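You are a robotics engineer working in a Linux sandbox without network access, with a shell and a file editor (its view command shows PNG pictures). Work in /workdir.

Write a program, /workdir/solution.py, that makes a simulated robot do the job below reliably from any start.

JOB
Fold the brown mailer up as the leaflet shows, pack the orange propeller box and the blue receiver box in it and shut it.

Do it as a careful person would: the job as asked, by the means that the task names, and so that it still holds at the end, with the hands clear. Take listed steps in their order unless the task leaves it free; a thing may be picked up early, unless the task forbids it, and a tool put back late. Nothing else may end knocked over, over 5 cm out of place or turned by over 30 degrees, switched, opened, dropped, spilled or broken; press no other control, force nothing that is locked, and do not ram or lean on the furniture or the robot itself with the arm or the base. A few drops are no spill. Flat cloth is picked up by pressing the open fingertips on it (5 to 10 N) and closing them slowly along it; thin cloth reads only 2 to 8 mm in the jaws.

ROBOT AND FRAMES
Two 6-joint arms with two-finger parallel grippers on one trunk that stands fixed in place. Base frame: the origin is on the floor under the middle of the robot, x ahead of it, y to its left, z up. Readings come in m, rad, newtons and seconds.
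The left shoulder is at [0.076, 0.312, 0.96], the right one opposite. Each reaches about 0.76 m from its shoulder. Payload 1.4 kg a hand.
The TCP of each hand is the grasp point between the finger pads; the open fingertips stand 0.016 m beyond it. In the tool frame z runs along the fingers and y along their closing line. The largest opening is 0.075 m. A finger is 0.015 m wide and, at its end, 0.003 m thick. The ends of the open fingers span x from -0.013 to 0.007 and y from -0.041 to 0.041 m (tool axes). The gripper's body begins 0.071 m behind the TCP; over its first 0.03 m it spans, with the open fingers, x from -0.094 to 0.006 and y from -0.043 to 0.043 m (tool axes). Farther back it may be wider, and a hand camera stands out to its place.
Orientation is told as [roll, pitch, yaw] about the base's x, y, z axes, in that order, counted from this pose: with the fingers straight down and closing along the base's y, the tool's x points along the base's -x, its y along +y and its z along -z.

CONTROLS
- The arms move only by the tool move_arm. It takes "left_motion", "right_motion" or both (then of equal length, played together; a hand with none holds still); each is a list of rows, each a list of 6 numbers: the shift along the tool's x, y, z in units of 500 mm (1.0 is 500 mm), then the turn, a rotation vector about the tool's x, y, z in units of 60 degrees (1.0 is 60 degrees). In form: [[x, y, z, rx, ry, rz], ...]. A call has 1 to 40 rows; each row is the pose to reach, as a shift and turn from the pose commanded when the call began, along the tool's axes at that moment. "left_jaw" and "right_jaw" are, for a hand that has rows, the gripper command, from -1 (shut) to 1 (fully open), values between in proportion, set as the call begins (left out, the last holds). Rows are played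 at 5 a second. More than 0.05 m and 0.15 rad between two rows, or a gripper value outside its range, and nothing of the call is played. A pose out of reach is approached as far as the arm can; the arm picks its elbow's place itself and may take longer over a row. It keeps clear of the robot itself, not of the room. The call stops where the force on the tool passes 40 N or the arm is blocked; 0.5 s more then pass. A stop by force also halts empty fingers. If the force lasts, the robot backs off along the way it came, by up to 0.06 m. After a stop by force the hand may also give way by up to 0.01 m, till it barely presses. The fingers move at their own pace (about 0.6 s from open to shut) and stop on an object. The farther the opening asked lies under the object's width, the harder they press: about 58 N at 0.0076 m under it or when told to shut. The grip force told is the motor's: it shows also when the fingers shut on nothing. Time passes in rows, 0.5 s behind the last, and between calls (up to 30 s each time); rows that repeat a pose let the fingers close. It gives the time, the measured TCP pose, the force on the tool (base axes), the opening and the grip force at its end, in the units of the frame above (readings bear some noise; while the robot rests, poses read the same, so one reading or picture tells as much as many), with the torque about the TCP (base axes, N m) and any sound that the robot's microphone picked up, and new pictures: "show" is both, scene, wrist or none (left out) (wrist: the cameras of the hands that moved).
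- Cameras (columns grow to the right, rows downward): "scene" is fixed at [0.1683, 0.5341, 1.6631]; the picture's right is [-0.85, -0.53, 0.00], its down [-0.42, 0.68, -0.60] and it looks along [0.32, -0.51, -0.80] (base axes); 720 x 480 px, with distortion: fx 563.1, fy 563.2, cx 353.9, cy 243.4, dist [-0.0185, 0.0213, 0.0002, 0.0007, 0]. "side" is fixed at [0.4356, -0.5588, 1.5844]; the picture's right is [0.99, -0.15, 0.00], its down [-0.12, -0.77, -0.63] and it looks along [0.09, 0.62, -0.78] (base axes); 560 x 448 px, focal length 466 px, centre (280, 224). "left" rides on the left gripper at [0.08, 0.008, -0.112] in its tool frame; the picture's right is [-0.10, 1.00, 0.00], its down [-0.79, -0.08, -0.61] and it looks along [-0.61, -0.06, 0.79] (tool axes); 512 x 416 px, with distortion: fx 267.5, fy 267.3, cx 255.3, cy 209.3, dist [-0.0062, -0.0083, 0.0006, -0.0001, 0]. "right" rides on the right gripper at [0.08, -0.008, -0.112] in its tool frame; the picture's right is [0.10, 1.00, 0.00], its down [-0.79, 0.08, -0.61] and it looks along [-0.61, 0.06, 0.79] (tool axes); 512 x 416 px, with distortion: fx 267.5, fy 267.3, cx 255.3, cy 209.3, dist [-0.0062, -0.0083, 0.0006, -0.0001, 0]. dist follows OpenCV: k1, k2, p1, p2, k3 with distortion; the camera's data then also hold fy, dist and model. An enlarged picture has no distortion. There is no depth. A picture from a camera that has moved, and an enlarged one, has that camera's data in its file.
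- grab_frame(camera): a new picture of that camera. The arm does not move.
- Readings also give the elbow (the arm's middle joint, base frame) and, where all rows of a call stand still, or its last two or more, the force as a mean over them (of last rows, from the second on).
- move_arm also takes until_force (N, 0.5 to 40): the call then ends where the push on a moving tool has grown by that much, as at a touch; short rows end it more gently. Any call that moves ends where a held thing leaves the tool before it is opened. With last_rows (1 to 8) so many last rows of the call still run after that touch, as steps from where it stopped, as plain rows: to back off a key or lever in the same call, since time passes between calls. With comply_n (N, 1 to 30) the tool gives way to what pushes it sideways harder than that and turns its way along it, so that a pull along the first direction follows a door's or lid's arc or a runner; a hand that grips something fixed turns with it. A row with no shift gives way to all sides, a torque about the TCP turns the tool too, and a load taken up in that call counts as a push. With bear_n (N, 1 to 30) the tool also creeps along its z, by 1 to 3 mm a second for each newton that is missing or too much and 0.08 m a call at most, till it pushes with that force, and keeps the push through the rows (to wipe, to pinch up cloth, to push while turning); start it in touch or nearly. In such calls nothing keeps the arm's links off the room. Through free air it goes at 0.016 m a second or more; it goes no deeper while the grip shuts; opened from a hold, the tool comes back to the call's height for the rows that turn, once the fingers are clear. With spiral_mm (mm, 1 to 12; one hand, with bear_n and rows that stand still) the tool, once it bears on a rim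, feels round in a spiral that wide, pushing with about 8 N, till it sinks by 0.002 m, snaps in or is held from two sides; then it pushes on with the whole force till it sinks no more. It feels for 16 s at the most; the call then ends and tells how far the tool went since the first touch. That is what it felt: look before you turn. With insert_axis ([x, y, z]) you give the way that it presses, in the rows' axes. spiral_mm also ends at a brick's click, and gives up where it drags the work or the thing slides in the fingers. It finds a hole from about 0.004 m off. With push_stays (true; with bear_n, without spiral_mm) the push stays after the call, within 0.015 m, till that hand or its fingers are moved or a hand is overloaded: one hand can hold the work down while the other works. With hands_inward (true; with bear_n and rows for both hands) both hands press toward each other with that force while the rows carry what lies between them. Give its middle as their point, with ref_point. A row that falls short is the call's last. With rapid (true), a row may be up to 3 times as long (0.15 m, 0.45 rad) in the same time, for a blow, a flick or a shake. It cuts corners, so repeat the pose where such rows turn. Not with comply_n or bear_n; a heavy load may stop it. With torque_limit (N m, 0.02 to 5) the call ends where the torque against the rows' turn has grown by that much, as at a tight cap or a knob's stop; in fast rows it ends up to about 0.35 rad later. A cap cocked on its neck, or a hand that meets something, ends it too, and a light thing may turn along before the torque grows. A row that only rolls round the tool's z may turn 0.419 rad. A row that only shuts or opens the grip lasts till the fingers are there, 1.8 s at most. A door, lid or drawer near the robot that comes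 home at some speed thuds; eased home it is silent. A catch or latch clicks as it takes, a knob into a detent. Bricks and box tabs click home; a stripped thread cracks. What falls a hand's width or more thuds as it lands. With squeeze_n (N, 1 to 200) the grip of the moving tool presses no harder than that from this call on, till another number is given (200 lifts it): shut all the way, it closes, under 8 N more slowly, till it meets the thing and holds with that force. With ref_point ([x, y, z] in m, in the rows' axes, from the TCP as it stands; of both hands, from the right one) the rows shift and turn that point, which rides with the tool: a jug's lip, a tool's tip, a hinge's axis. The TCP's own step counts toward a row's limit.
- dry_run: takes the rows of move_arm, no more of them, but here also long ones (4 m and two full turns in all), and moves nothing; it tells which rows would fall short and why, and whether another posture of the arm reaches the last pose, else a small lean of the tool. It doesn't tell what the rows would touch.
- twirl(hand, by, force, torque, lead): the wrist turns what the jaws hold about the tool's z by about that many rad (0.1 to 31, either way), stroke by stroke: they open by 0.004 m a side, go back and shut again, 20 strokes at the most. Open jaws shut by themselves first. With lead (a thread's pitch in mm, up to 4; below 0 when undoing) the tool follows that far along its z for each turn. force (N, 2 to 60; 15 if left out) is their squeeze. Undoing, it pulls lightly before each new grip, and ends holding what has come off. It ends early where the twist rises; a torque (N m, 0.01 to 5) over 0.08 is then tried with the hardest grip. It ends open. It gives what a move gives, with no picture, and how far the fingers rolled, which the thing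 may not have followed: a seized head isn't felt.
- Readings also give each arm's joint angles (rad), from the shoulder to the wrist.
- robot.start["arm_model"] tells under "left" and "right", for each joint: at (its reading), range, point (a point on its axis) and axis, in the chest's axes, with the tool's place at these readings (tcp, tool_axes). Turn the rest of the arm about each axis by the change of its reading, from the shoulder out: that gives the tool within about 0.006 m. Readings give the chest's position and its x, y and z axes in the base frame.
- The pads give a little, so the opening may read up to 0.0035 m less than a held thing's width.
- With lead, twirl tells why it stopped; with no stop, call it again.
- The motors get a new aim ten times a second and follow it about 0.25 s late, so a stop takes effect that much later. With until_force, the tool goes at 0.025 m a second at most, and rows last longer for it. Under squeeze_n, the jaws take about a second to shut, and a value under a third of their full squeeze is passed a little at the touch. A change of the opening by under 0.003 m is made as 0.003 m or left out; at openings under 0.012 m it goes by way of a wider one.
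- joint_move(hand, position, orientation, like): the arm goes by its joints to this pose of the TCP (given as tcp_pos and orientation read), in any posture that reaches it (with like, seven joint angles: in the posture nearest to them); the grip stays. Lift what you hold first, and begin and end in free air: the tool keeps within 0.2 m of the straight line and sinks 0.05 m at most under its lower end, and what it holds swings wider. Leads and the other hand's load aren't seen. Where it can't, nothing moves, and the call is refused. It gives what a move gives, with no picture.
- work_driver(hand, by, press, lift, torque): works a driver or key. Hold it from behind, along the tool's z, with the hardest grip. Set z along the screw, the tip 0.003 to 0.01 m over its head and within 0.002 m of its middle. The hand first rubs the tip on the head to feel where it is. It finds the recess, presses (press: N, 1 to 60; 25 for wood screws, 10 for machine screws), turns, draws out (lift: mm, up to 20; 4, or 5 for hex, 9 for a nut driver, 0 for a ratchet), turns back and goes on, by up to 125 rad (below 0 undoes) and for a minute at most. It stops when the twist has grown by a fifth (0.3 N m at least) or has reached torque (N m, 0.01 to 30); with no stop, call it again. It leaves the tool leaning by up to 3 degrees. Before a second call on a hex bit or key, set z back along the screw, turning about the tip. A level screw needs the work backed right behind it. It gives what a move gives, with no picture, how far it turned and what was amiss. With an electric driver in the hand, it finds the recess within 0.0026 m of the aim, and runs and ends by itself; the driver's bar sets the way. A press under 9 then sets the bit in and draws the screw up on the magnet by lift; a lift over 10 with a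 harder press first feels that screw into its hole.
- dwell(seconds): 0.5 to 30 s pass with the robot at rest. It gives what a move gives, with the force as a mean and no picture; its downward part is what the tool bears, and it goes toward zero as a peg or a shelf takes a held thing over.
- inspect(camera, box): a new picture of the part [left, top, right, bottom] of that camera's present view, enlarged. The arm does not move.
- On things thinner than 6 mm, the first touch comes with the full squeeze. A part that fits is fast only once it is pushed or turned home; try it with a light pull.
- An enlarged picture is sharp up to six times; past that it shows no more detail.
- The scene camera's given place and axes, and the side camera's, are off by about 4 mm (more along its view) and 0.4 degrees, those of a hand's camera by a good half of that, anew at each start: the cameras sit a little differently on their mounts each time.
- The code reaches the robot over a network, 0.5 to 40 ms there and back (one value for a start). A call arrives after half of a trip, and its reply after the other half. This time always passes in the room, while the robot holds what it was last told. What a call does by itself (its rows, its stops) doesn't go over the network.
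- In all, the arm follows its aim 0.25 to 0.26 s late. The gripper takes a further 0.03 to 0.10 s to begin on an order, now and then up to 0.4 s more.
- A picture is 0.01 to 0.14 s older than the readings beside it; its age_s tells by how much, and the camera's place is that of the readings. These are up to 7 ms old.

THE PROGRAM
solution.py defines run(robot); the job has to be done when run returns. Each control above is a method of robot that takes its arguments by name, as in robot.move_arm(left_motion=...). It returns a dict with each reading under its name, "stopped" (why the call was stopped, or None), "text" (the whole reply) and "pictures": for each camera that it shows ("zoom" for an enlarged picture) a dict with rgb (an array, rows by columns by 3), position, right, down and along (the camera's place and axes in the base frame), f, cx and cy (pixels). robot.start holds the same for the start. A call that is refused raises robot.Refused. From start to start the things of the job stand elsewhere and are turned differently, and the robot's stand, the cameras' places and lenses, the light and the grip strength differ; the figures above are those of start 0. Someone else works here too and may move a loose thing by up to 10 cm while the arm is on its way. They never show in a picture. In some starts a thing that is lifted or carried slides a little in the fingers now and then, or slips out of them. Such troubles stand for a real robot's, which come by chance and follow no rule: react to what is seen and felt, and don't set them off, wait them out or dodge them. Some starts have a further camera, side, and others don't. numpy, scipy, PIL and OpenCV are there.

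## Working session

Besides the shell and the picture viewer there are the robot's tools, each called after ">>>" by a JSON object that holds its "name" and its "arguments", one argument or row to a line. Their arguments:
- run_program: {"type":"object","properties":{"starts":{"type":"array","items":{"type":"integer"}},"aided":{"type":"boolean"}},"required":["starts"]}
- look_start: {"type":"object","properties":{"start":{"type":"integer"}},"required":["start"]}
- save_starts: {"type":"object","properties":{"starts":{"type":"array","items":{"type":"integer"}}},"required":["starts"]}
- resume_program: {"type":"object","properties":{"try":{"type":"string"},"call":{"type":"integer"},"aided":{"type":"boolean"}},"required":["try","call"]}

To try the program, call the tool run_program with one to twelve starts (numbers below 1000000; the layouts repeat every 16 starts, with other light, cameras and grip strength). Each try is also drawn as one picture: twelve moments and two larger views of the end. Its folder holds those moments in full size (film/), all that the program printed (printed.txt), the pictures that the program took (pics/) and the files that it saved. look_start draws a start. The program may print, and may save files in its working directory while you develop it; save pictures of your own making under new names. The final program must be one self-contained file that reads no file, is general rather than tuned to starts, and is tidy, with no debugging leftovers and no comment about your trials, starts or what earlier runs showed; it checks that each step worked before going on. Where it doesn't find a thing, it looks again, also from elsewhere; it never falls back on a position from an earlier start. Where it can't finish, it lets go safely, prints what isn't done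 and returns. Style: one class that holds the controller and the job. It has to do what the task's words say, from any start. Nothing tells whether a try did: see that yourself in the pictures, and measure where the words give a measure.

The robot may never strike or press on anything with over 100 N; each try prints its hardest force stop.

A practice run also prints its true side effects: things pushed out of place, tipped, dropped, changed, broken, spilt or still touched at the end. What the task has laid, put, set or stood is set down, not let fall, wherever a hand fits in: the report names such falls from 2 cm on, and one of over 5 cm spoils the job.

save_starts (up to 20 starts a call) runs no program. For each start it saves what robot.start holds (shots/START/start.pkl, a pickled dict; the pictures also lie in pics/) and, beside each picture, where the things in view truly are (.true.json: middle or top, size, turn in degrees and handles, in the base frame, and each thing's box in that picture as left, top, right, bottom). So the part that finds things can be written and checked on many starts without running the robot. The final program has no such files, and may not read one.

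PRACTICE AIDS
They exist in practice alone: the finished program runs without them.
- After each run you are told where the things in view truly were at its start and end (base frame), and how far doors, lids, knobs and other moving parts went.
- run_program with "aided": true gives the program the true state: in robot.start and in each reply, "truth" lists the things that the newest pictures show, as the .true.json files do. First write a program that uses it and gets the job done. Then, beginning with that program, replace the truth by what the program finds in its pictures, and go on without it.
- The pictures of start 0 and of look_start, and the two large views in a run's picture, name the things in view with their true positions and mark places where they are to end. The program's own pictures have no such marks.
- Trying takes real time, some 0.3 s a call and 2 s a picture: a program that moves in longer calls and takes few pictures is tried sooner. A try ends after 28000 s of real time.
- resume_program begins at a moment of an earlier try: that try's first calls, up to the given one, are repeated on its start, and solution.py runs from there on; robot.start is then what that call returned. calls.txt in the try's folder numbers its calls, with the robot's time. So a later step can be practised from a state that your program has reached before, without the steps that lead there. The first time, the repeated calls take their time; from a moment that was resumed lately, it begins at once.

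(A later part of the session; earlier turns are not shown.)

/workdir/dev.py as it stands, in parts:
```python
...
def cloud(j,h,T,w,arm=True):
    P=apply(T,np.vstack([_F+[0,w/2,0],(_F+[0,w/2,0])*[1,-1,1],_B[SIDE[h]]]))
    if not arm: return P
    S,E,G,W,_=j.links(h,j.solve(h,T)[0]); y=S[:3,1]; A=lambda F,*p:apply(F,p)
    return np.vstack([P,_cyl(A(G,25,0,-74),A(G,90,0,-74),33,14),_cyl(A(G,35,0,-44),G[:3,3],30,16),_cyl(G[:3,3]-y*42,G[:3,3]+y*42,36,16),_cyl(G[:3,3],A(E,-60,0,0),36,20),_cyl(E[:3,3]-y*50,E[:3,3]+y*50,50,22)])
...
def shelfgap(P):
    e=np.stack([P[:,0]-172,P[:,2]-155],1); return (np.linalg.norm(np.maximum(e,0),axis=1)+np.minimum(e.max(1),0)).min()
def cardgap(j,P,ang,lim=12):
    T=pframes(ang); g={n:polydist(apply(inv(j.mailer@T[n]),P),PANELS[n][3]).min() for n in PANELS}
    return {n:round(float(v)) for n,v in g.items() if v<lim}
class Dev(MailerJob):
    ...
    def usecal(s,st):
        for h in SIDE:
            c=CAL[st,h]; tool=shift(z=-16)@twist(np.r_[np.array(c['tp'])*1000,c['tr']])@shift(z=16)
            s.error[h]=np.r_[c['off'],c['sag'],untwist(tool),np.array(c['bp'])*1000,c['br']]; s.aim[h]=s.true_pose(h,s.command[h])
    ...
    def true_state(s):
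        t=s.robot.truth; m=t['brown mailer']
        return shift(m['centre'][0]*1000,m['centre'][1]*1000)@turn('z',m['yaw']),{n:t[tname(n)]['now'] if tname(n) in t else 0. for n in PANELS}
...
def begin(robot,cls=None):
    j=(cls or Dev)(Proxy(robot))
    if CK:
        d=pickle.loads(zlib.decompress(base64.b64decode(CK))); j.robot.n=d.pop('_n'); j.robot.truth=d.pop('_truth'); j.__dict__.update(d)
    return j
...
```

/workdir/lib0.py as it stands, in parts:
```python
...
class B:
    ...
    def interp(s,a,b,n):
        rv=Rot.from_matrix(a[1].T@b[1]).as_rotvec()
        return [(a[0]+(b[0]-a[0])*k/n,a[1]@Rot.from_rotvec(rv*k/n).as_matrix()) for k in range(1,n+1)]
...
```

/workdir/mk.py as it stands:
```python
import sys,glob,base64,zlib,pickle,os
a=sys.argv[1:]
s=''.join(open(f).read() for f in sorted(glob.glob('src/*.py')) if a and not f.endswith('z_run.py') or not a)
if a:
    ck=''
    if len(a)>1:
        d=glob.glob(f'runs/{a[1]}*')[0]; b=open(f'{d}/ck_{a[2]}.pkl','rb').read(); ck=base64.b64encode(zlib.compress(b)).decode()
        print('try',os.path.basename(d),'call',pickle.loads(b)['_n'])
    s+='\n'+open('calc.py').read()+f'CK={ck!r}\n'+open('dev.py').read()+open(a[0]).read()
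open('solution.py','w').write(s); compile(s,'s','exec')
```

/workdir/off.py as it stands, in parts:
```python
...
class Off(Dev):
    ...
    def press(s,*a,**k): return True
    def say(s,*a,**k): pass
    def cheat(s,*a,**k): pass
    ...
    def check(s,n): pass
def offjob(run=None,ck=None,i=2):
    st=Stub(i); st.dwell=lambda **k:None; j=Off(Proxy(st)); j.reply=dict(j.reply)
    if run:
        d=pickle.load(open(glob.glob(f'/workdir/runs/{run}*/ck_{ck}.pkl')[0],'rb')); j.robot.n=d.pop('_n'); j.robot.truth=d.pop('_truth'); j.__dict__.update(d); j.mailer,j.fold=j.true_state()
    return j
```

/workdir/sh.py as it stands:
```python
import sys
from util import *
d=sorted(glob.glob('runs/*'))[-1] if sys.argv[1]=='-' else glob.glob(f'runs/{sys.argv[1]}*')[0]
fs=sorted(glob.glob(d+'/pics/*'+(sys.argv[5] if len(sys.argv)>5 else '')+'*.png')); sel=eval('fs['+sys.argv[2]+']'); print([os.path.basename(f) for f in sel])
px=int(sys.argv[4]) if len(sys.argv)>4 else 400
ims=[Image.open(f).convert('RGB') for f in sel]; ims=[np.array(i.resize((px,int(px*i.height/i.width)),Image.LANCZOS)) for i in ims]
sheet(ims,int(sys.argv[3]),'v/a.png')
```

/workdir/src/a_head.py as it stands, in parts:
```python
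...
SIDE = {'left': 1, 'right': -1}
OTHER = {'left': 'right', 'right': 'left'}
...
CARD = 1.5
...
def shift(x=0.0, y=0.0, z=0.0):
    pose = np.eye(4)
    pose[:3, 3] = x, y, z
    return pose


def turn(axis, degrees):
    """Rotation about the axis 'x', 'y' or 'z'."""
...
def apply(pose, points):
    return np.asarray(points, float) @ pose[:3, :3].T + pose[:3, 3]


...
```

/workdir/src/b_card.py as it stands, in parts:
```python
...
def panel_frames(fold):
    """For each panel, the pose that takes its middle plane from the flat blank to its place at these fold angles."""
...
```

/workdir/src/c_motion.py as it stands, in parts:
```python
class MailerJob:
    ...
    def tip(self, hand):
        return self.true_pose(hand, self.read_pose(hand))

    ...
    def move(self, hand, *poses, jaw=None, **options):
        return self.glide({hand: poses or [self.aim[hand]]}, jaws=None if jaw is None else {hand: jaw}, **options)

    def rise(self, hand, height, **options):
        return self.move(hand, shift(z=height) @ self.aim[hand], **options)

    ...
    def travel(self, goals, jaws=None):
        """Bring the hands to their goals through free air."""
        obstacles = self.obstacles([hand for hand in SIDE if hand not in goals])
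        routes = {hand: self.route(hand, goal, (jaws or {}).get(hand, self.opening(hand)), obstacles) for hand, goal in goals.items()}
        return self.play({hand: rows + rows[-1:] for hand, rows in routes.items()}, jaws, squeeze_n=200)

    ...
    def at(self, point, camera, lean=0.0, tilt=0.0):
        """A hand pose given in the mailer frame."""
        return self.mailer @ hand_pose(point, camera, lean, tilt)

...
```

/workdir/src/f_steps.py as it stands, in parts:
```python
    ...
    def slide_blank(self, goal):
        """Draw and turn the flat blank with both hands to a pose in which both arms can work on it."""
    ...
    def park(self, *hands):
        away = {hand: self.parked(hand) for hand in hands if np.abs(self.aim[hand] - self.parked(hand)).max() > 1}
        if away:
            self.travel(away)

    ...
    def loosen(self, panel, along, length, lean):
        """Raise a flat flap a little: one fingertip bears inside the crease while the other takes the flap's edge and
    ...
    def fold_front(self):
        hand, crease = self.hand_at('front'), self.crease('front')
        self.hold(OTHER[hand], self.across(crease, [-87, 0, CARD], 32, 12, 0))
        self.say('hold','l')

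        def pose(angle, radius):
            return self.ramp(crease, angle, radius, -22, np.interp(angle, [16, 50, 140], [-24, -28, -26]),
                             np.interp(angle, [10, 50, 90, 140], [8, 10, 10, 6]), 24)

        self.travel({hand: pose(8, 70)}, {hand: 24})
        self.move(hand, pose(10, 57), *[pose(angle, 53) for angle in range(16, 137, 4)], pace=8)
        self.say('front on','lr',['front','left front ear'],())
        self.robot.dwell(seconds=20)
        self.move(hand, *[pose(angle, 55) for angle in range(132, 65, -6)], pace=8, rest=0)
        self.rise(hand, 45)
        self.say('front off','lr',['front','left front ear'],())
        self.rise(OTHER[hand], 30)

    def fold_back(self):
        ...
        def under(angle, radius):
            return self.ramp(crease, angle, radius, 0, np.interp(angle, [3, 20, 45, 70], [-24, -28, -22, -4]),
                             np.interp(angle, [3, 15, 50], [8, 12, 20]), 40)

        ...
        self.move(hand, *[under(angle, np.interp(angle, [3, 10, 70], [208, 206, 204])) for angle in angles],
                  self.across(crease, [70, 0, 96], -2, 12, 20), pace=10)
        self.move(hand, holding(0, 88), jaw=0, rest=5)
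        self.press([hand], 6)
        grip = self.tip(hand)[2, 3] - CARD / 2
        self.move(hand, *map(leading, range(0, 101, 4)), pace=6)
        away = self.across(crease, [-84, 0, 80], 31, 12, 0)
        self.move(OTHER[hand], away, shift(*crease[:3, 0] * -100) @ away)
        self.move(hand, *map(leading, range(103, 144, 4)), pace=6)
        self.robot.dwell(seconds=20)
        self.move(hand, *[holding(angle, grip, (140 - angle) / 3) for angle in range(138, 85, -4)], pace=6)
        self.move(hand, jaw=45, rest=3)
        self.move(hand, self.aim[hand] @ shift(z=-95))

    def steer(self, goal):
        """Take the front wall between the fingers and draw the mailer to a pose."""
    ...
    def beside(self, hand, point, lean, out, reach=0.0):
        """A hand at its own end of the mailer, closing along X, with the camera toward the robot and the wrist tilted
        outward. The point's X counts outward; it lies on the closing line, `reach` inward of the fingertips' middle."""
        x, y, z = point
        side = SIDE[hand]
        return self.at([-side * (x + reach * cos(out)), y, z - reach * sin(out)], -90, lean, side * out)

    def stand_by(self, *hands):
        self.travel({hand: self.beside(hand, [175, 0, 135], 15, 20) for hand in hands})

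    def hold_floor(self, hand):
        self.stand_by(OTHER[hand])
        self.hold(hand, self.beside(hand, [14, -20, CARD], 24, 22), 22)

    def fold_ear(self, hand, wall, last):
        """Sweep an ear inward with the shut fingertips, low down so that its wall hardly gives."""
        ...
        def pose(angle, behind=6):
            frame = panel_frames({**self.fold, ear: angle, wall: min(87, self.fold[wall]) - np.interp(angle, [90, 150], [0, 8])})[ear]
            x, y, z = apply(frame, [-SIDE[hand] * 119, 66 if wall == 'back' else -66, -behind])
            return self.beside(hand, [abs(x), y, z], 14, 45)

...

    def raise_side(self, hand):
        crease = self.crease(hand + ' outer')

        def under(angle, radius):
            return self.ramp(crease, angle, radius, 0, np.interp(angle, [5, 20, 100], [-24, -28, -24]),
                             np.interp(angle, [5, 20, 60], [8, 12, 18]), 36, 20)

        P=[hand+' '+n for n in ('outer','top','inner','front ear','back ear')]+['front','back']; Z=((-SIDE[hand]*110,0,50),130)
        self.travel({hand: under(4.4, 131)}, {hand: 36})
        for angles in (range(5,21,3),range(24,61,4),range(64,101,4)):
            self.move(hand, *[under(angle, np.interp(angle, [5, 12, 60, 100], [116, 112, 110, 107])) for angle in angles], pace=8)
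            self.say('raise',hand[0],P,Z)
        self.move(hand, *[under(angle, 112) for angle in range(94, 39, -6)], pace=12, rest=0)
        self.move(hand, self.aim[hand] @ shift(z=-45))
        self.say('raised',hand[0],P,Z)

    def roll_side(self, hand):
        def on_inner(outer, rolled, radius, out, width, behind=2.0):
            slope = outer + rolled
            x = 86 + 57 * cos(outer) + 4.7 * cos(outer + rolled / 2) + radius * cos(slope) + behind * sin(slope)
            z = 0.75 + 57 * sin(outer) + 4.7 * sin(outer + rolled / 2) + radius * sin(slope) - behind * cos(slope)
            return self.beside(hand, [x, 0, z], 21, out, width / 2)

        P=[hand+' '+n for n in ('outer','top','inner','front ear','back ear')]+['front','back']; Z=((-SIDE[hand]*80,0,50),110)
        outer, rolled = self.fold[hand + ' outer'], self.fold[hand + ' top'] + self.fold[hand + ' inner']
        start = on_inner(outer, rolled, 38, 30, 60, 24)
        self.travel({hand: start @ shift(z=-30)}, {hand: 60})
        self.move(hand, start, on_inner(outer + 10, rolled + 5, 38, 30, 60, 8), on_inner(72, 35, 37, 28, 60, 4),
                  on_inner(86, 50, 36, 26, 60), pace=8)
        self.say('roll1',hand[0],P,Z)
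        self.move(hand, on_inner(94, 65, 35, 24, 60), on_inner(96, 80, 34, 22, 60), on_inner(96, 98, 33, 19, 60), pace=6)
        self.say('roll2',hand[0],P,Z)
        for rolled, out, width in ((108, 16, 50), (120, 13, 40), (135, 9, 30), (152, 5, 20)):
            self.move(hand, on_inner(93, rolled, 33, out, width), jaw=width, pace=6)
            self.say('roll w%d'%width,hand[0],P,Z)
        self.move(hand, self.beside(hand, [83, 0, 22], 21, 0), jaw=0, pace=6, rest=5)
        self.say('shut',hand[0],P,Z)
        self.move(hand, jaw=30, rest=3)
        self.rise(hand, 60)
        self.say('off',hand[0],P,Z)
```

>>> {"name": "resume_program", "arguments": {
  "try": "040_start2",
  "call": 174,
  "aided": true
}}

```text
start 2: the program ran to its end; ended at 405 s after 81 calls; force stops 0; side effects: spares mailer is still touched; picture: runs/041_start2/film.png
truly, at the start (base frame, m): brown mailer middle [0.392, -0.06, 0.741], turned -84.0 degrees; orange propeller box middle [0.579, 0.179, 0.748], turned 143.0 degrees; brown mailer inside top [0.396, -0.06, 0.742], turned -84.0 degrees; blue receiver box middle [0.53, -0.328, 0.748], turned -76.0 degrees; arm middle [0.406, 0.555, 0.763], turned -140.0 degrees; gold thumb nut middle [0.459, 0.546, 0.768], turned -90.0 degrees; top deck middle [0.459, 0.6, 0.766], turned -90.0 degrees; carbon bottom plate middle [0.459, 0.6, 0.754], turned -90.0 degrees; scrap tray middle [0.469, 0.345, 0.755], turned -90.0 degrees; arm middle [0.512, 0.555, 0.763], turned -40.0 degrees; arm middle [0.406, 0.645, 0.763], turned 140.0 degrees; gold thumb nut middle [0.459, 0.654, 0.768], turned -90.0 degrees; quadcopter motor middle [0.334, -0.57, 0.754], turned 30.0 degrees; quadcopter motor middle [0.334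, -0.635, 0.754], turned -50.0 degrees; yellow flight battery middle [0.409, -0.565, 0.75], turned -78.0 degrees; arm middle [0.512, 0.645, 0.763], turned 40.0 degrees
truly, at the end (base frame, m): brown mailer middle [0.428, -0.094, 0.741], turned -92.0 degrees; orange propeller box middle [0.579, 0.179, 0.748], turned 143.0 degrees; brown mailer inside top [0.432, -0.095, 0.742], turned -92.0 degrees; blue receiver box middle [0.53, -0.328, 0.748], turned -76.0 degrees; brown mailer front wall middle [0.368, -0.092, 0.768], turned to 73.0 degrees (shut 90.0, open 0.0); brown mailer right wall top middle [0.422, -0.24, 0.741], turned to -0.9 degrees (shut 90.0, open 0.0); brown mailer left front ear middle [0.393, -0.011, 0.773], turned to 94.0 degrees (shut 90.0, open 0.0); brown mailer right inner wall middle [0.42, -0.27, 0.744], turned to 7.5 degrees (shut 90.0, open 0.0); brown mailer right outer wall middle [0.423, -0.209, 0.741], turned to 0.1 degrees (shut 90.0, open 0.0); brown mailer right back ear middle [0.47, -0.179, 0.775], turned to 91.4 degrees (shut 90.0, open 0.0); brown mailer right front ear middle [0.387, -0.174, 0.773], turned to 95.5 degrees (shut 90.0, open 0.0); brown mailer back wall middle [0.493, -0.097, 0.765], turned to 58.7 degrees (shut 90.0, open 0.0); brown mailer left outer wall middle [0.432, 0.02, 0.741], turned to 0.1 degrees (shut 90.0, open 0.0); brown mailer left back ear middle [0.477, -0.01, 0.775], turned to 81.7 degrees (shut 90.0, open 0.0); brown mailer right lid wing middle [0.537, -0.198, 0.829], turned to -1.2 degrees (shut 90.0, open 0.0); brown mailer left wall top middle [0.433, 0.051, 0.741], turned to -1.2 degrees (shut 90.0, open 0.0)
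truly, parts that move: brown mailer tuck flap turns from 90 (shut) to 0 (open) degrees: 8.2 at the start, 8.2 to 8.2 on the way, 8.2 at the end; brown mailer front wall turns from 90 (shut) to 0 (open) degrees: 87.9 at the start, 71.6 to 89.7 on the way, 73 at the end; brown mailer lid turns from 90 (shut) to 0 (open) degrees: -11.1 at the start, -11.1 to -7.9 on the way, -8.1 at the end; brown mailer right front ear turns from 90 (shut) to 0 (open) degrees: -11 at the start, -11 to 162.9 on the way, 95.5 at the end; brown mailer left front ear turns from 90 (shut) to 0 (open) degrees: -11 at the start, -11 to 160.4 on the way, 94 at the end; brown mailer left lid wing turns from 90 (shut) to 0 (open) degrees: 0.2 at the start, -0.6 to 1.9 on the way, -0.6 at the end; brown mailer right lid wing turns from 90 (shut) to 0 (open) degrees: 0.2 at the start, -1.2 to 0.2 on the way, -1.2 at the end; brown mailer right outer wall turns from 90 (shut) to 0 (open) degrees: 0.2 at the start, -0.2 to 0.4 on the way, 0.1 at the end
186 ear 30 l [-117.1  -40.3   16.6] e [ 0.2 -1.1  0.2] F [-1. -2.  1.] w 0.0 [88.3, 34.8] [-1.  0.] 0 0
188 ear 70 l [-101.9  -21.4   17.3] e [-0.7 -1.  -0.1] F [-1. -1.  1.] w 0.0 [88.3, 68.9] [-1.  0.] 0 0
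190 ear 110 l [-78.1 -17.5  19.3] e [-1.2 -0.3  0.1] F [-2. -2.  2.] w 0.0 [86.5, 108.8] [-1.  0.] 0 0
192 ear 160 l [-53.6 -36.4  17.9] e [-1.6 -0.1 -0.9] F [ 0.  1. -1.] w 0.0 [83.3, 160.0] [-1.  0.] 0 0
194 dwell l [-53.6 -36.4  17.9] e [-1.6 -0.1 -0.9] F [ 0.  1. -1.] w 0.0 r [ 12.4 -21.    4.5] e [-4.6  2.   7.8] F [ 6. -6. 19.] w 0.0 [82.5, 160.4] [-2.  1.] 0 0
197 ear off [81.6, 94.1] [-2.  1.] 0 0
202 ear 30 l [-118.    44.2   18. ] e [-0.8  1.  -0.7] F [-1.  2. -1.] w 0.0 [78.3, 27.1] [0. 0.] 0 0
204 ear 70 l [-102.7   26.3   23.1] e [-1.5  1.1 -1. ] F [-0.  2. -1.] w 0.0 [78.3, 64.6] [0. 0.] 0 0
206 ear 110 l [-81.7  25.2  24.8] e [-4.9  2.8 -1.9] F [-5. -0.  2.] w 0.0 [75.2, 95.7] [0. 2.] -2 0
208 ear 160 l [-52.7  42.1  22.4] e [-0.7  1.   0.5] F [-1. -2.  1.] w 0.0 [64.5, 140.2] [3. 8.] -6 0
210 dwell l [-52.7  42.1  22.4] e [-0.7  1.   0.5] F [-1. -2.  1.] w 0.0 r [ 14.2 -15.6   5.2] e [-4.8  8.4  8.5] F [ 5. -2. 13.] w 0.0 [64.5, 140.5] [3. 8.] -6 0
213 ear off [64.5, 81.9] [3. 8.] -6 0
228 ear 30 r [119.2 -44.5  18.2] e [ 2.  -1.5 -0.5] F [ 1. -0.  1.] w 0.0 [73.4, 34.9] [-1.  2.] 0 0
230 ear 70 r [101.8 -27.5  23.6] e [ 0.6 -2.5 -0.3] F [ 1. -1.  1.] w 0.0 [73.4, 69.8] [-1.  2.] 0 0
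232 ear 110 r [ 77.7 -23.3  25.1] e [ 0.9 -1.  -1.2] F [ 1.  0. -3.] w 0.0 [73.3, 112.1] [-1.  2.] 0 0
234 ear 160 r [ 52.4 -40.2  21.9] e [0.4 0.7 0.2] F [1. 1. 1.] w 0.0 [73.3, 162.1] [-0.  2.] 0 0
236 dwell l [-13.  -28.2   1.3] e [ 7.6  6.2 13.9] F [-6. -4. 18.] w 0.0 r [ 52.4 -40.2  21.9] e [0.4 0.7 0.2] F [1. 1. 1.] w 0.0 [73.2, 162.9] [-0.  2.] 0 0
239 ear off [73.1, 95.6] [-0.  2.] 0 0
244 ear 30 r [118.2  46.7  17.4] e [ 0.9  0.8 -2.3] F [ 2.  2. -1.] w 0.0 [71.7, 29.2] [1. 1.] 0 0
246 ear 70 r [102.7  29.7  25.6] e [ 1.5  0.8 -2.1] F [ 1.  1. -2.] w 0.0 [71.8, 68.6] [1. 1.] 0 0
248 ear 110 r [80.4 28.7 29.2] e [ 3.5  2.1 -1.4] F [ 3. -1.  1.] w 0.0 [70.5, 103.4] [-0.  2.] 2 0
250 ear 160 r [54.3 44.1 22.3] e [ 2.3 -0.2 -0.7] F [ 2. -2.  2.] w 0.0 [58.4, 155.8] [-1.  4.] 4 0
252 dwell l [-11.3 -26.9   2. ] e [ 9.   9.5 14.6] F [-4. -2. 13.] w 0.0 r [54.3 44.1 22.3] e [ 2.3 -0.2 -0.7] F [ 2. -2.  2.] w 0.0 [58.5, 155.8] [-1.  4.] 4 0
255 ear off [58.7, 91.4] [-2.  5.] 4 0
CK ears 255 t 405.3
```

```bash
cd /workdir && python sh.py - "[8,9,10,12,22,23,24,26]" 4 380
```

```text
Traceback (most recent call last):
  File "/workdir/sh.py", line 4, in <module>
    fs=sorted(glob.glob(d+'/pics/*'+(sys.argv[5] if len(sys.argv)>5 else '')+'*.png')); sel=eval('fs['+sys.argv[2]+']'); print([os.path.basename(f) for f in sel])
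                                                                                            ~~~~^^^^^^^^^^^^^^^^^^^^^^^
  File "<string>", line 1, in <module>
TypeError: list indices must be integers or slices, not list
```

View /workdir/v/a.png

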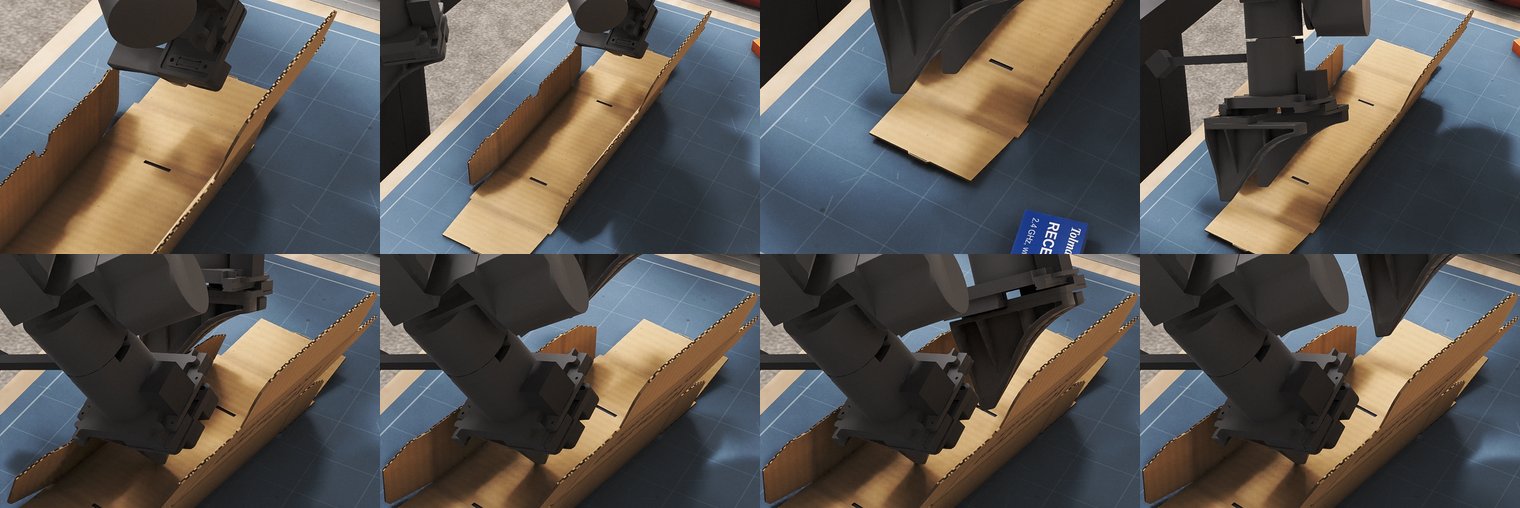

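```bash
cd /workdir && sed -i "s/sel=eval('fs\['+sys.argv\[2\]+'\]')/sel=[fs[i] for i in eval(sys.argv[2])] if sys.argv[2][0]=='[' else eval('fs['+sys.argv[2]+']')/" sh.py && python sh.py - "[9,10,11,13,23,24,25,27]" 4 380
```

```text
['236_zoom.png', '238_zoom.png', '240_zoom.png', '244_zoom.png', '281_zoom.png', '283_zoom.png', '285_zoom.png', '289_zoom.png']
```

View /workdir/v/a.png

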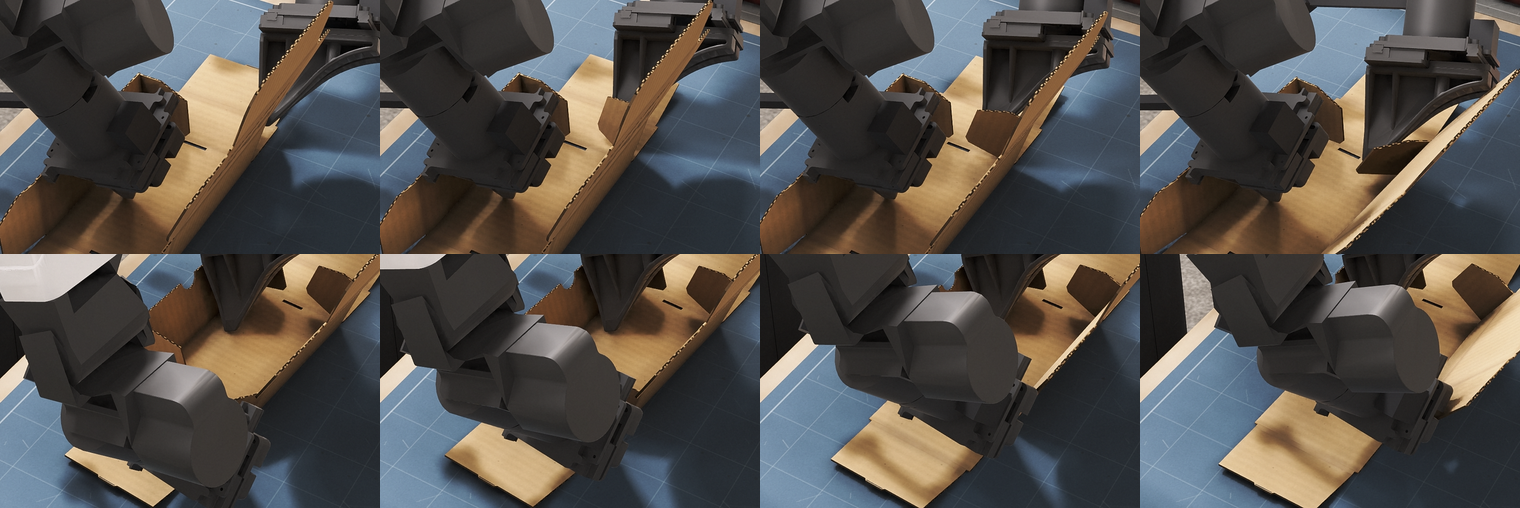

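```bash
cd /workdir && cat > t.py <<'EOF'
from off import *
j=offjob('040','loose'); hand='left'; wall='back'; ear='left back ear'
for bw,ld in ((85,-8),(78,-8),(66,-8)):
 j.fold.update({'back':bw,'lid':ld,'left front ear':85})
 for lean,out in ((14,45),(30,45),(36,45),(30,52),(36,36)):
  res=[]
  for angle in (-3,30,70,90,110,130,145):
    A={**j.fold, ear: angle}
    frame = panel_frames(A)[ear]
    x, y, z = apply(frame, [-SIDE[hand] * 119, 66, -6 if angle>0 else -20])
    T=j.beside(hand, [abs(x), y, z], lean, out); P=cloud(j,hand,T,0)
    g=cardgap(j,P,A,99); res.append((g.get('left wing',99),g['left front ear']))
  print(bw,lean,out,res,'z',round(P[len(_F)*2:,2].min()))
EOF
sed -i 's/^from off import \*/from off import *\nfrom off import _F/' t.py; python t.py
```

```text
85 14 45 [(23, 79), (28, 48), (16, 24), (5, 15), (1, 10), (1, 12), (0, 17)] z 46
85 30 45 [(27, 69), (40, 46), (34, 22), (26, 10), (16, 2), (5, 1), (1, 4)] z 39
85 36 45 [(30, 60), (45, 44), (42, 20), (34, 8), (25, 0), (15, 0), (6, 1)] z 29
85 30 52 [(36, 72), (47, 47), (44, 23), (36, 11), (26, 3), (15, 2), (7, 3)] z 29
85 36 36 [(17, 55), (31, 40), (30, 18), (25, 6), (19, 0), (13, 1), (6, 1)] z 35
78 14 45 [(24, 80), (31, 50), (18, 26), (8, 17), (0, 14), (0, 15), (0, 19)] z 49
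78 30 45 [(31, 68), (44, 47), (39, 23), (31, 12), (23, 6), (13, 4), (5, 6)] z 41
78 36 45 [(35, 59), (46, 45), (46, 22), (40, 10), (33, 4), (25, 1), (17, 2)] z 31
78 30 52 [(41, 73), (47, 49), (46, 24), (39, 13), (29, 5), (18, 5), (9, 6)] z 31
78 36 36 [(22, 55), (38, 41), (38, 19), (35, 7), (32, 3), (24, 1), (17, 4)] z 37
66 14 45 [(28, 81), (35, 53), (26, 31), (17, 22), (8, 19), (1, 21), (0, 24)] z 53
66 30 45 [(41, 68), (46, 50), (46, 27), (45, 16), (39, 12), (31, 10), (23, 11)] z 46
66 36 45 [(43, 59), (47, 47), (48, 25), (48, 14), (46, 9), (40, 6), (34, 7)] z 35
66 30 52 [(47, 73), (48, 51), (48, 28), (46, 17), (41, 12), (31, 10), (23, 12)] z 35
66 36 36 [(35, 54), (44, 43), (47, 23), (47, 13), (45, 8), (40, 7), (34, 7)] z 42
```

```bash
cd /workdir && cat > t.py <<'EOF'
from off import *
from off import _F
j=offjob('040','loose'); hand='left'; ear='left front ear'
for bw,be in ((80,85),(70,80)):
 j.fold.update({'back':bw,'lid':-8,'left back ear':be,'front':87})
 for lean,out in ((14,45),(25,45),(30,45),(25,35)):
  res=[]
  for angle in (-11,30,70,90,110,130,145):
    A={**j.fold, ear: angle}
    frame = panel_frames(A)[ear]
    x, y, z = apply(frame, [-SIDE[hand] * 119, -66, -6 if angle>0 else -20])
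    T=j.beside(hand, [abs(x), y, z], lean, out); P=cloud(j,hand,T,0)
    g=cardgap(j,P,A,99); res.append((g.get('left wing',99),g['left back ear'],round(shelfgap(P))))
  print(bw,lean,out,res,'z',round(P[len(_F)*2:,2].min()))
EOF
python t.py
```

```text
80 14 45 [(91, 80, 25), (60, 47, 64), (37, 23, 83), (27, 14, 87), (18, 9, 87), (18, 8, 83), (22, 11, 77)] z 45
80 25 45 [(99, 82, 5), (81, 49, 44), (56, 24, 63), (45, 16, 67), (39, 14, 67), (39, 17, 63), (43, 21, 57)] z 41
80 30 45 [(99, 82, -2), (90, 49, 37), (65, 25, 56), (55, 16, 60), (49, 16, 60), (50, 20, 55), (54, 25, 50)] z 38
80 25 35 [(99, 81, 5), (72, 48, 44), (48, 24, 63), (39, 16, 67), (37, 14, 67), (39, 17, 63), (44, 21, 57)] z 55
70 14 45 [(99, 80, 25), (74, 48, 64), (49, 23, 83), (38, 16, 87), (32, 12, 87), (33, 13, 83), (36, 14, 77)] z 45
70 25 45 [(99, 84, 5), (94, 49, 44), (70, 25, 63), (60, 18, 67), (55, 16, 67), (55, 20, 63), (58, 25, 57)] z 41
70 30 45 [(99, 84, -2), (99, 49, 37), (79, 25, 56), (70, 19, 60), (65, 18, 60), (65, 23, 55), (69, 29, 50)] z 38
70 25 35 [(99, 83, 5), (87, 48, 44), (64, 24, 63), (56, 18, 67), (54, 17, 67), (55, 22, 63), (59, 27, 57)] z 55
```

```bash
cd /workdir && python - <<'EOF'
s=open('src/f_steps.py').read()
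i=s.index("            return self.beside(hand, [abs(x), y, z], 14, 45)"); k=s.index("    def raise_side(self")
s=s[:i]+'''            return self.beside(hand, [abs(x), y, z], np.interp(angle, [0, 70], [14, 31 if wall == 'back' else 23]), 47)

        first = self.fold[ear] - 3
        start = pose(first, 20)
        self.travel({hand: start @ shift(z=-40)}, {hand: 0})
        self.move(hand, start, *map(pose, np.linspace(first, last, 18)), pace=8, rest=2)
        self.say('ear on',hand[0],[wall,ear],((-SIDE[hand]*80,0,30),110))
        self.move(hand, *map(pose, np.linspace(last, 60, 10)), pose(60) @ shift(z=-50), pace=10)
        self.say('ear off','',[wall,ear],((-SIDE[hand]*80,0,30),110))

'''+s[k:]
s=s.replace("np.interp(angle, [90, 150], [0, 8])","np.interp(angle, [90, 150], [0, 6])")
open('src/f_steps.py','w').write(s)
EOF
cat > x3.py <<'EOF'
def go(j):
    for h in SIDE:
        j.hold_floor(OTHER[h]); j.cheat()
        j.fold_ear(h,'back',142); j.cheat(); j.fold_ear(h,'front',142)
    j.check('ears')
    for h in ('right','left'):
        j.hold_floor(OTHER[h]); j.cheat(); j.raise_side(h)
    j.check('raised')
    j.cheat((110,0,30)); j.cheat((-110,0,30)); j.roll_side('left'); j.check('rolled')
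def run(robot): go(begin(robot))
EOF
cat > t.py <<'EOF'
from off import *
exec(open('x3.py').read())
j=offjob('040','loose'); go(j)
EOF
python t.py;  python mk.py x3.py 040 loose
```

```text
try 040_start2 call 174
```

>>> {"name": "resume_program", "arguments": {
  "try": "040_start2",
  "call": 174,
  "aided": true
}}

```text
start 2: the program ran to its end; ended at 433 s after 100 calls; force stops 0; side effects: spares mailer is still touched; spares mailer left inner is still touched; picture: runs/042_start2/film.png
truly, at the start (base frame, m): brown mailer middle [0.392, -0.06, 0.741], turned -84.0 degrees; orange propeller box middle [0.579, 0.179, 0.748], turned 143.0 degrees; brown mailer inside top [0.396, -0.06, 0.742], turned -84.0 degrees; blue receiver box middle [0.53, -0.328, 0.748], turned -76.0 degrees; arm middle [0.406, 0.555, 0.763], turned -140.0 degrees; gold thumb nut middle [0.459, 0.546, 0.768], turned -90.0 degrees; top deck middle [0.459, 0.6, 0.766], turned -90.0 degrees; carbon bottom plate middle [0.459, 0.6, 0.754], turned -90.0 degrees; scrap tray middle [0.469, 0.345, 0.755], turned -90.0 degrees; arm middle [0.512, 0.555, 0.763], turned -40.0 degrees; arm middle [0.406, 0.645, 0.763], turned 140.0 degrees; gold thumb nut middle [0.459, 0.654, 0.768], turned -90.0 degrees; quadcopter motor middle [0.334, -0.57, 0.754], turned 30.0 degrees; quadcopter motor middle [0.334, -0.635, 0.754], turned -50.0 degrees; yellow flight battery middle [0.409, -0.565, 0.75], turned -78.0 degrees; arm middle [0.512, 0.645, 0.763], turned 40.0 degrees
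truly, at the end (base frame, m): brown mailer middle [0.425, -0.104, 0.741], turned -90.0 degrees; orange propeller box middle [0.579, 0.179, 0.748], turned 143.0 degrees; brown mailer inside top [0.429, -0.104, 0.742], turned -90.0 degrees; blue receiver box middle [0.53, -0.328, 0.748], turned -76.0 degrees; brown mailer left inner wall middle [0.425, -0.015, 0.806], turned to 74.3 degrees (shut 90.0, open 0.0); brown mailer front wall middle [0.367, -0.103, 0.768], turned to 76.3 degrees (shut 90.0, open 0.0); brown mailer left wall top middle [0.426, 0.01, 0.793], turned to 22.9 degrees (shut 90.0, open 0.0); brown mailer left front ear middle [0.389, -0.016, 0.772], turned to 80.3 degrees (shut 90.0, open 0.0); brown mailer left outer wall middle [0.426, -0.004, 0.766], turned to 60.9 degrees (shut 90.0, open 0.0); brown mailer right front ear middle [0.387, -0.193, 0.772], turned to 73.2 degrees (shut 90.0, open 0.0); brown mailer left back ear middle [0.468, -0.015, 0.774], turned to 74.9 degrees (shut 90.0, open 0.0); brown mailer back wall middle [0.488, -0.104, 0.767], turned to 65.1 degrees (shut 90.0, open 0.0); brown mailer right outer wall middle [0.424, -0.212, 0.759], turned to 38.7 degrees (shut 90.0, open 0.0); brown mailer right back ear middle [0.467, -0.193, 0.774], turned to 75.5 degrees (shut 90.0, open 0.0); brown mailer left lid wing middle [0.528, -0.006, 0.836], turned to 0.1 degrees (shut 90.0, open 0.0); brown mailer right wall top middle [0.424, -0.236, 0.778], turned to 1.3 degrees (shut 90.0, open 0.0)
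truly, parts that move: brown mailer right inner wall turns from 90 (shut) to 0 (open) degrees: 7.1 at the start, 7.1 to 57.7 on the way, 28.8 at the end; brown mailer right wall top turns from 90 (shut) to 0 (open) degrees: -0.9 at the start, -0.9 to 14.1 on the way, 1.3 at the end; brown mailer right front ear turns from 90 (shut) to 0 (open) degrees: -11 at the start, -11 to 140.1 on the way, 73.2 at the end; brown mailer right outer wall turns from 90 (shut) to 0 (open) degrees: 0.1 at the start, 0 to 83.9 on the way, 38.7 at the end; brown mailer right back ear turns from 90 (shut) to 0 (open) degrees: -0.5 at the start, -0.5 to 144.3 on the way, 75.5 at the end; brown mailer right lid wing turns from 90 (shut) to 0 (open) degrees: 0.2 at the start, 0.1 to 0.2 on the way, 0.1 at the end; brown mailer front wall turns from 90 (shut) to 0 (open) degrees: 88.1 at the start, 75.8 to 88.1 on the way, 76.3 at the end; brown mailer back wall turns from 90 (shut) to 0 (open) degrees: 74.4 at the start, 62.9 to 74.4 on the way, 65.1 at the end
  0.] w 0.0 [85.3, 140.5] [0. 0.] 0 0
192 ear off [83.6, 73.4] [0. 1.] 0 0
207 ear on r [59.6 32.8 27.3] e [ 0.6 -2.4  0.3] F [ 1. -1.  1.] w 0.0 [62.9, 144.3] [1. 1.] 0 0
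209 ear off [62.9, 75.6] [1. 1.] 0 0
213 ear on r [ 61.1 -27.3  20.7] e [ 2.1  0.9 -0.3] F [-0.  2. -0.] w 0.0 [81.7, 140.1] [0. 1.] 0 0
215 ear off [81.4, 73.3] [1. 1.] 0 0
CK ears 215 t 365.5
231 raise r [175.6   4.6  35.1] e [ 5.8  0.5 -3.1] F [ 3. -1.  0.] w 36.1 [0.0, 11.1, 25.9, 73.2, 75.4, 81.4, 64.3] [1. 0.] 0 0
233 raise r [118.5   4.6  87.6] e [ 1.1 -1.6 -1.9] F [ 2.  1. -0.] w 36.1 [30.2, 14.1, 57.7, 73.2, 75.4, 81.4, 64.3] [1. 0.] 0 0
235 raise r [44.5  5.1 98.8] e [ 0.4 -1.1  0. ] F [-0.  2. -1.] w 36.1 [83.9, 9.8, 52.3, 87.8, 86.5, 77.5, 64.3] [1. 1.] 0 0
238 raised r [168. -11. 106.] e [-0.5 -0.8 -0.8] F [-1. -0. -1.] w 36.1 [39.4, 1.4, 28.9, 73.3, 75.6, 77.5, 64.3] [1. 1.] 0 0
247 raise l [-174.2    2.7   35.6] e [-4.5 -1.4 -2.6] F [-0. -1. -0.] w 36.1 [2.9, 7.1, 25.9, 73.2, 70.2, 77.5, 64.4] [-1.  0.] 0 0
249 raise l [-122.1    3.5   89.3] e [-4.7 -2.7 -0.2] F [-1.  0.  1.] w 36.1 [35.0, 14.3, 41.9, 73.2, 70.2, 77.5, 64.4] [-1.  0.] 0 0
251 raise l [-45.3   5.3 100.1] e [-1.2 -0.9  1.4] F [-1. -1.  0.] w 36.1 [86.4, 11.0, 40.6, 88.4, 87.7, 76.2, 64.4] [-1.  1.] 0 0
254 raised l [-169.3   -9.3  107.8] e [-0.8  1.   1. ] F [0. 1. 1.] w 36.1 [40.9, 1.4, 20.6, 73.3, 70.4, 76.2, 64.4] [-1.  1.] 0 0
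CK raised 254 t 415.1
259 roll1 l [-92.7  -0.8  75.2] e [-2.  -0.8 -0.1] F [-1. -1.  0.] w 60.0 [90.5, 8.6, 36.0, 90.3, 90.2, 75.8, 64.3] [0. 0.] 0 0
261 roll2 l [-71.3  -0.1  47.5] e [ 0.7 -0.1  3.2] F [-1.  0.  2.] w 60.0 [98.5, 30.0, 61.3, 123.0, 109.2, 76.2, 64.9] [-1.  0.] 0 0
263 roll w50 l [-70.5   0.6  46.6] e [1.1 0.6 3.2] F [-2. -1.  1.] w 50.2 [94.1, 30.4, 72.0, 105.8, 99.3, 76.0, 64.9] [-1.  0.] 0 0
265 roll w40 l [-69.5   0.4  41.3] e [0.1 0.4 2.3] F [-2. -1.  2.] w 39.9 [91.2, 29.7, 87.5, 93.6, 93.0, 76.0, 64.9] [-1.  0.] 0 0
267 roll w30 l [-72.8   0.4  35.7] e [-3.   0.4  2. ] F [-4. -2.  0.] w 30.0 [92.4, 27.2, 107.6, 98.5, 95.4, 75.8, 64.9] [-1.  0.] 0 0
269 roll w20 l [-77.5   0.3  33.3] e [-4.9  0.3  4.6] F [-1.  0.  8.] w 20.9 [90.7, 30.4, 119.7, 91.6, 91.3, 75.8, 64.8] [-1.  0.] 0 0
271 shut l [-85.6   0.8  30.7] e [-2.6  0.8  8.7] F [-4. -3. 11.] w 6.5 [90.2, 50.3, 126.5, 89.7, 89.9, 76.2, 65.1] [-1.  0.] -1 0
274 off l [-83.9  -3.   81.1] e [-0.9 -3.  -0.9] F [-1. -0.  0.] w 30.4 [60.9, 22.9, 74.3, 80.3, 74.9, 76.3, 65.1] [-1.  1.] 0 0
CK rolled 274 t 433.4
```

```bash
cd /workdir && python - <<'EOF'
s=open('src/f_steps.py').read()
i=s.index("        self.say('roll1',hand[0],P,Z)")
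s=s[:i]+'''        self.move(hand, on_inner(92, 65, 35, 24, 60), on_inner(93, 80, 34, 22, 60), on_inner(93, 98, 33, 19, 60), pace=6)
        for rolled, out, width in ((108, 16, 50), (120, 13, 40), (135, 9, 30), (152, 5, 20)):
            self.move(hand, on_inner(91, rolled, 30, out, width), jaw=width, pace=6)
        self.say('w20',hand[0],P,Z)
        self.move(hand, self.beside(hand, [83, 0, 32], 21, 0), jaw=0, pace=6, rest=6, squeeze_n=18)
        self.say('shut',hand[0],P,Z)
        for z in (24,18,12,6,0):
            self.move(hand, self.beside(hand, [83, 0, z], 21, 0), pace=3)
            self.say('z%d'%z,hand[0],P[:3],Z)
        self.move(hand, shift(z=2) @ self.tip(hand), jaw=30, rest=3)
        self.rise(hand, 60)
        self.say('off',hand[0],P,Z)
'''
open('src/f_steps.py','w').write(s)
EOF
cat > x3.py <<'EOF'
def go(j):
    j.cheat((110,0,30)); j.cheat((-110,0,30)); j.roll_side('left'); j.check('rolled')
def run(robot): go(begin(robot))
EOF
python mk.py x3.py 042 raised
```

```text
try 042_start2 call 254
```

>>> {"name": "resume_program", "arguments": {
  "try": "042_start2",
  "call": 254,
  "aided": true
}}

```text
start 2: the program ran to its end; ended at 440 s after 25 calls; force stops 0; side effects: spares mailer is still touched; spares mailer left inner is still touched; picture: runs/043_start2/film.png
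truly, at the start (base frame, m): brown mailer middle [0.392, -0.06, 0.741], turned -84.0 degrees; orange propeller box middle [0.579, 0.179, 0.748], turned 143.0 degrees; brown mailer inside top [0.396, -0.06, 0.742], turned -84.0 degrees; blue receiver box middle [0.53, -0.328, 0.748], turned -76.0 degrees; arm middle [0.406, 0.555, 0.763], turned -140.0 degrees; gold thumb nut middle [0.459, 0.546, 0.768], turned -90.0 degrees; top deck middle [0.459, 0.6, 0.766], turned -90.0 degrees; carbon bottom plate middle [0.459, 0.6, 0.754], turned -90.0 degrees; scrap tray middle [0.469, 0.345, 0.755], turned -90.0 degrees; arm middle [0.512, 0.555, 0.763], turned -40.0 degrees; arm middle [0.406, 0.645, 0.763], turned 140.0 degrees; gold thumb nut middle [0.459, 0.654, 0.768], turned -90.0 degrees; quadcopter motor middle [0.334, -0.57, 0.754], turned 30.0 degrees; quadcopter motor middle [0.334, -0.635, 0.754], turned -50.0 degrees; yellow flight battery middle [0.409, -0.565, 0.75], turned -78.0 degrees; arm middle [0.512, 0.645, 0.763], turned 40.0 degrees
truly, at the end (base frame, m): brown mailer middle [0.425, -0.101, 0.741], turned -90.0 degrees; orange propeller box middle [0.579, 0.179, 0.748], turned 143.0 degrees; brown mailer inside top [0.429, -0.101, 0.742], turned -90.0 degrees; blue receiver box middle [0.53, -0.328, 0.748], turned -76.0 degrees; brown mailer left inner wall middle [0.426, -0.013, 0.803], turned to 74.2 degrees (shut 90.0, open 0.0); brown mailer front wall middle [0.369, -0.101, 0.769], turned to 78.4 degrees (shut 90.0, open 0.0); brown mailer left wall top middle [0.426, 0.014, 0.792], turned to 28.9 degrees (shut 90.0, open 0.0); brown mailer left front ear middle [0.391, -0.014, 0.772], turned to 80.8 degrees (shut 90.0, open 0.0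); brown mailer left outer wall middle [0.426, -0.001, 0.766], turned to 59.0 degrees (shut 90.0, open 0.0); brown mailer left back ear middle [0.468, -0.012, 0.774], turned to 74.0 degrees (shut 90.0, open 0.0); brown mailer right front ear middle [0.39, -0.191, 0.772], turned to 73.2 degrees (shut 90.0, open 0.0); brown mailer back wall middle [0.488, -0.102, 0.767], turned to 65.5 degrees (shut 90.0, open 0.0); brown mailer right outer wall middle [0.425, -0.21, 0.759], turned to 38.3 degrees (shut 90.0, open 0.0); brown mailer right back ear middle [0.468, -0.19, 0.774], turned to 75.5 degrees (shut 90.0, open 0.0); brown mailer left lid wing middle [0.527, -0.003, 0.836], turned to 0.1 degrees (shut 90.0, open 0.0); brown mailer right wall top middle [0.425, -0.234, 0.778], turned to 1.3 degrees (shut 90.0, open 0.0)
truly, parts that move: brown mailer right inner wall turns from 90 (shut) to 0 (open) degrees: 7.1 at the start, 7.1 to 57.7 on the way, 28.8 at the end; brown mailer right wall top turns from 90 (shut) to 0 (open) degrees: -0.9 at the start, -0.9 to 14.1 on the way, 1.3 at the end; brown mailer right front ear turns from 90 (shut) to 0 (open) degrees: -11 at the start, -11 to 140.1 on the way, 73.2 at the end; brown mailer right outer wall turns from 90 (shut) to 0 (open) degrees: 0.1 at the start, 0 to 83.9 on the way, 38.3 at the end; brown mailer right back ear turns from 90 (shut) to 0 (open) degrees: -0.5 at the start, -0.5 to 144.3 on the way, 75.5 at the end; brown mailer right lid wing turns from 90 (shut) to 0 (open) degrees: 0.2 at the start, 0.1 to 0.2 on the way, 0.1 at the end; brown mailer front wall turns from 90 (shut) to 0 (open) degrees: 88.1 at the start, 75.8 to 88.1 on the way, 78.4 at the end; brown mailer back wall turns from 90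 (shut) to 0 (open) degrees: 74.4 at the start, 62.9 to 74.4 on the way, 65.5 at the end
264 w20 l [-77.9   0.2  36.9] e [-2.9  0.2  4.8] F [-2. -1.  7.] w 20.5 [90.6, 22.2, 124.2, 91.1, 90.9, 76.3, 64.7] [-1.  0.] 0 0
266 shut l [-81.6   0.9  36.4] e [1.4 0.9 4.4] F [-3. -2.  2.] w 16.0 [90.0, 34.4, 122.0, 89.5, 89.6, 76.5, 64.7] [-1.  0.] 0 0
268 z24 l [-83.1   1.3  34.2] e [-0.1  1.3 10.2] F [-0. -2. 15.] w 14.4 [89.9, 39.8, 120.5] [-1.  0.] -1 0
270 z18 l [-84.9   1.   31.5] e [-1.9  1.  13.5] F [-5. -4. 23.] w 12.2 [89.8, 45.2, 119.8] [-1.  0.] -1 0
272 z12 l [-86.3   1.9  27.7] e [-3.3  1.9 15.7] F [-5. -6. 23.] w 9.5 [90.0, 51.0, 120.7] [-1.  1.] -1 0
274 z6 l [-86.8   2.6  19.7] e [-3.8  2.6 13.7] F [-4. -3. 21.] w 6.5 [90.1, 55.4, 123.1] [-1.  1.] -1 0
276 z0 l [-87.2   3.1  15.2] e [-4.2  3.1 15.2] F [-4. -4. 24.] w 6.1 [90.0, 57.2, 122.3] [-1.  1.] -1 0
279 off l [-87.8   1.9  76.8] e [-0.6 -1.1 -0.5] F [ 2.  2. -1.] w 30.0 [59.0, 28.9, 74.2, 80.8, 74.0, 78.4, 65.5] [-4.  1.] 0 0
CK rolled 279 t 440.2
```

```bash
cd /workdir && python - <<'EOF'
s=open('src/f_steps.py').read()
s=s.replace("for angle in range(16, 137, 4)], pace=8)","for angle in range(16, 149, 4)], pace=8)").replace("range(132, 65, -6)","range(142, 65, -6)").replace("self.robot.dwell(seconds=20)","self.robot.dwell(seconds=12)")
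s=s.replace("range(103, 144, 4)), pace=6)","range(104, 161, 4)), pace=6)\n        self.say('back on','l',['back','lid','left back ear'],())").replace("(140 - angle) / 3) for angle in range(138, 85, -4)]","(156 - angle) / 3) for angle in range(156, 91, -4)]")
s=s.replace("""        self.move(hand, self.aim[hand] @ shift(z=-95))
""","""        self.move(hand, self.aim[hand] @ shift(z=-95))
        self.say('back off','',['back','lid','left back ear'],())
""")
s=s.replace("""        self.say('ear on',""","""        self.robot.dwell(seconds=6)
        self.say('ear on',""")
s=s.replace("""        for angles in (range(5,21,3),range(24,61,4),range(64,101,4)):
            self.move(hand, *[under(angle, np.interp(angle, [5, 12, 60, 100], [116, 112, 110, 107])) for angle in angles], pace=8)
            self.say('raise',hand[0],P,Z)
""","""        angles = [*range(5, 21, 3), *range(24, 101, 4)]
        self.move(hand, *[under(angle, np.interp(angle, [5, 12, 60, 100], [116, 112, 110, 107])) for angle in angles], pace=8)
""")
s=s.replace("""    def roll_side(self, hand):
""",'''    def level_ears(self, hand):
        """Press both ears of one end down on the floor, which stands the front and back walls upright."""
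        self.travel({hand: self.at([-SIDE[hand] * 87, 0, 68], 90 + 90 * SIDE[hand])}, {hand: 44})
        self.move(hand, shift(z=-13) @ self.aim[hand], pace=4)
        self.press([hand], 8)
        P=[hand+' '+n for n in ('front ear','back ear')]+['front','back']
        self.say('level',hand[0],P,((-SIDE[hand]*80,0,50),110))
        self.rise(hand, 50)
        self.say('levelled','',P,((-SIDE[hand]*80,0,50),110))

    def roll_side(self, hand):
''')
i=s.index("        for rolled, out, width in ((108")
s=s[:i]+'''        self.say('roll',hand[0],P,Z)
        for rolled, out, width in ((108, 16, 50), (120, 13, 40), (135, 9, 30), (152, 5, 20)):
            self.move(hand, on_inner(91, rolled, 33, out, width), jaw=width, pace=6)
        self.say('w20',hand[0],P,Z)
        self.move(hand, self.beside(hand, [81, 0, 20], 21, 0), pace=4)
        self.say('down',hand[0],P,Z)
        self.move(hand, self.beside(hand, [83, 0, 20], 21, 0), jaw=0, pace=6, rest=6, squeeze_n=25)
        self.say('shut',hand[0],P,Z)
        for z in (12,4):
            self.move(hand, self.beside(hand, [83, 0, z], 21, 0), pace=3)
            self.say('z%d'%z,hand[0],P[:3],Z)
        self.move(hand, shift(z=2) @ self.tip(hand), jaw=30, rest=3)
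        self.rise(hand, 70)
        self.say('off',hand[0],P,Z)
'''
s=s.replace("    def hold_floor(self, hand):","    def hold_floor(self, hand, y=0):").replace("[14, -20, CARD]","[14, y, CARD]")
open('src/f_steps.py','w').write(s)
EOF
cat > x1.py <<'EOF'
def go(j):
    j.mailer,j.fold=j.true_state(); j.mat=(265,-85)
    j.park('left','right')
    j.slide_blank(shift(395,-90)); j.check('placed')
    j.park('left'); j.loosen('front',-25,57.2,15); j.park('right'); j.cheat()
    j.loosen('tuck',0,52.8,15); j.say('loose','',['front','tuck','lid','back'],((0,200,0),100)); j.cheat(); j.check('looseA')
    j.fold_front(); j.park('left'); j.cheat(); j.check('front')
    j.fold_back(); j.check('back')
    j.cheat(); j.steer(shift(410,-90)@turn('z',-90)); j.say('steered','',['front','back','lid']); j.check('B')
    for h in SIDE:
        j.stand_by(OTHER[h])
        j.loosen(h+' inner',15*SIDE[h],56.1,20); j.say('loose','',[h+' '+n for n in ('outer','top','inner')],((-SIDE[h]*150,0,0),100)); j.cheat()
    j.check('loose')
    for h in SIDE:
        j.hold_floor(OTHER[h],-20); j.cheat()
        j.fold_ear(h,'back',146); j.cheat(); j.fold_ear(h,'front',146)
    j.check('ears')
    for h in ('right','left'):
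        j.hold_floor(OTHER[h]); j.cheat(); j.raise_side(h)
    j.check('raised')
    j.cheat((110,0,30)); j.cheat((-110,0,30)); j.level_ears('left'); j.check('level'); j.roll_side('left'); j.check('rolled')
def run(robot):
    j=begin(robot); j.usecal(2); go(j)
EOF
python mk.py x1.py
```

```text
(no output)
```

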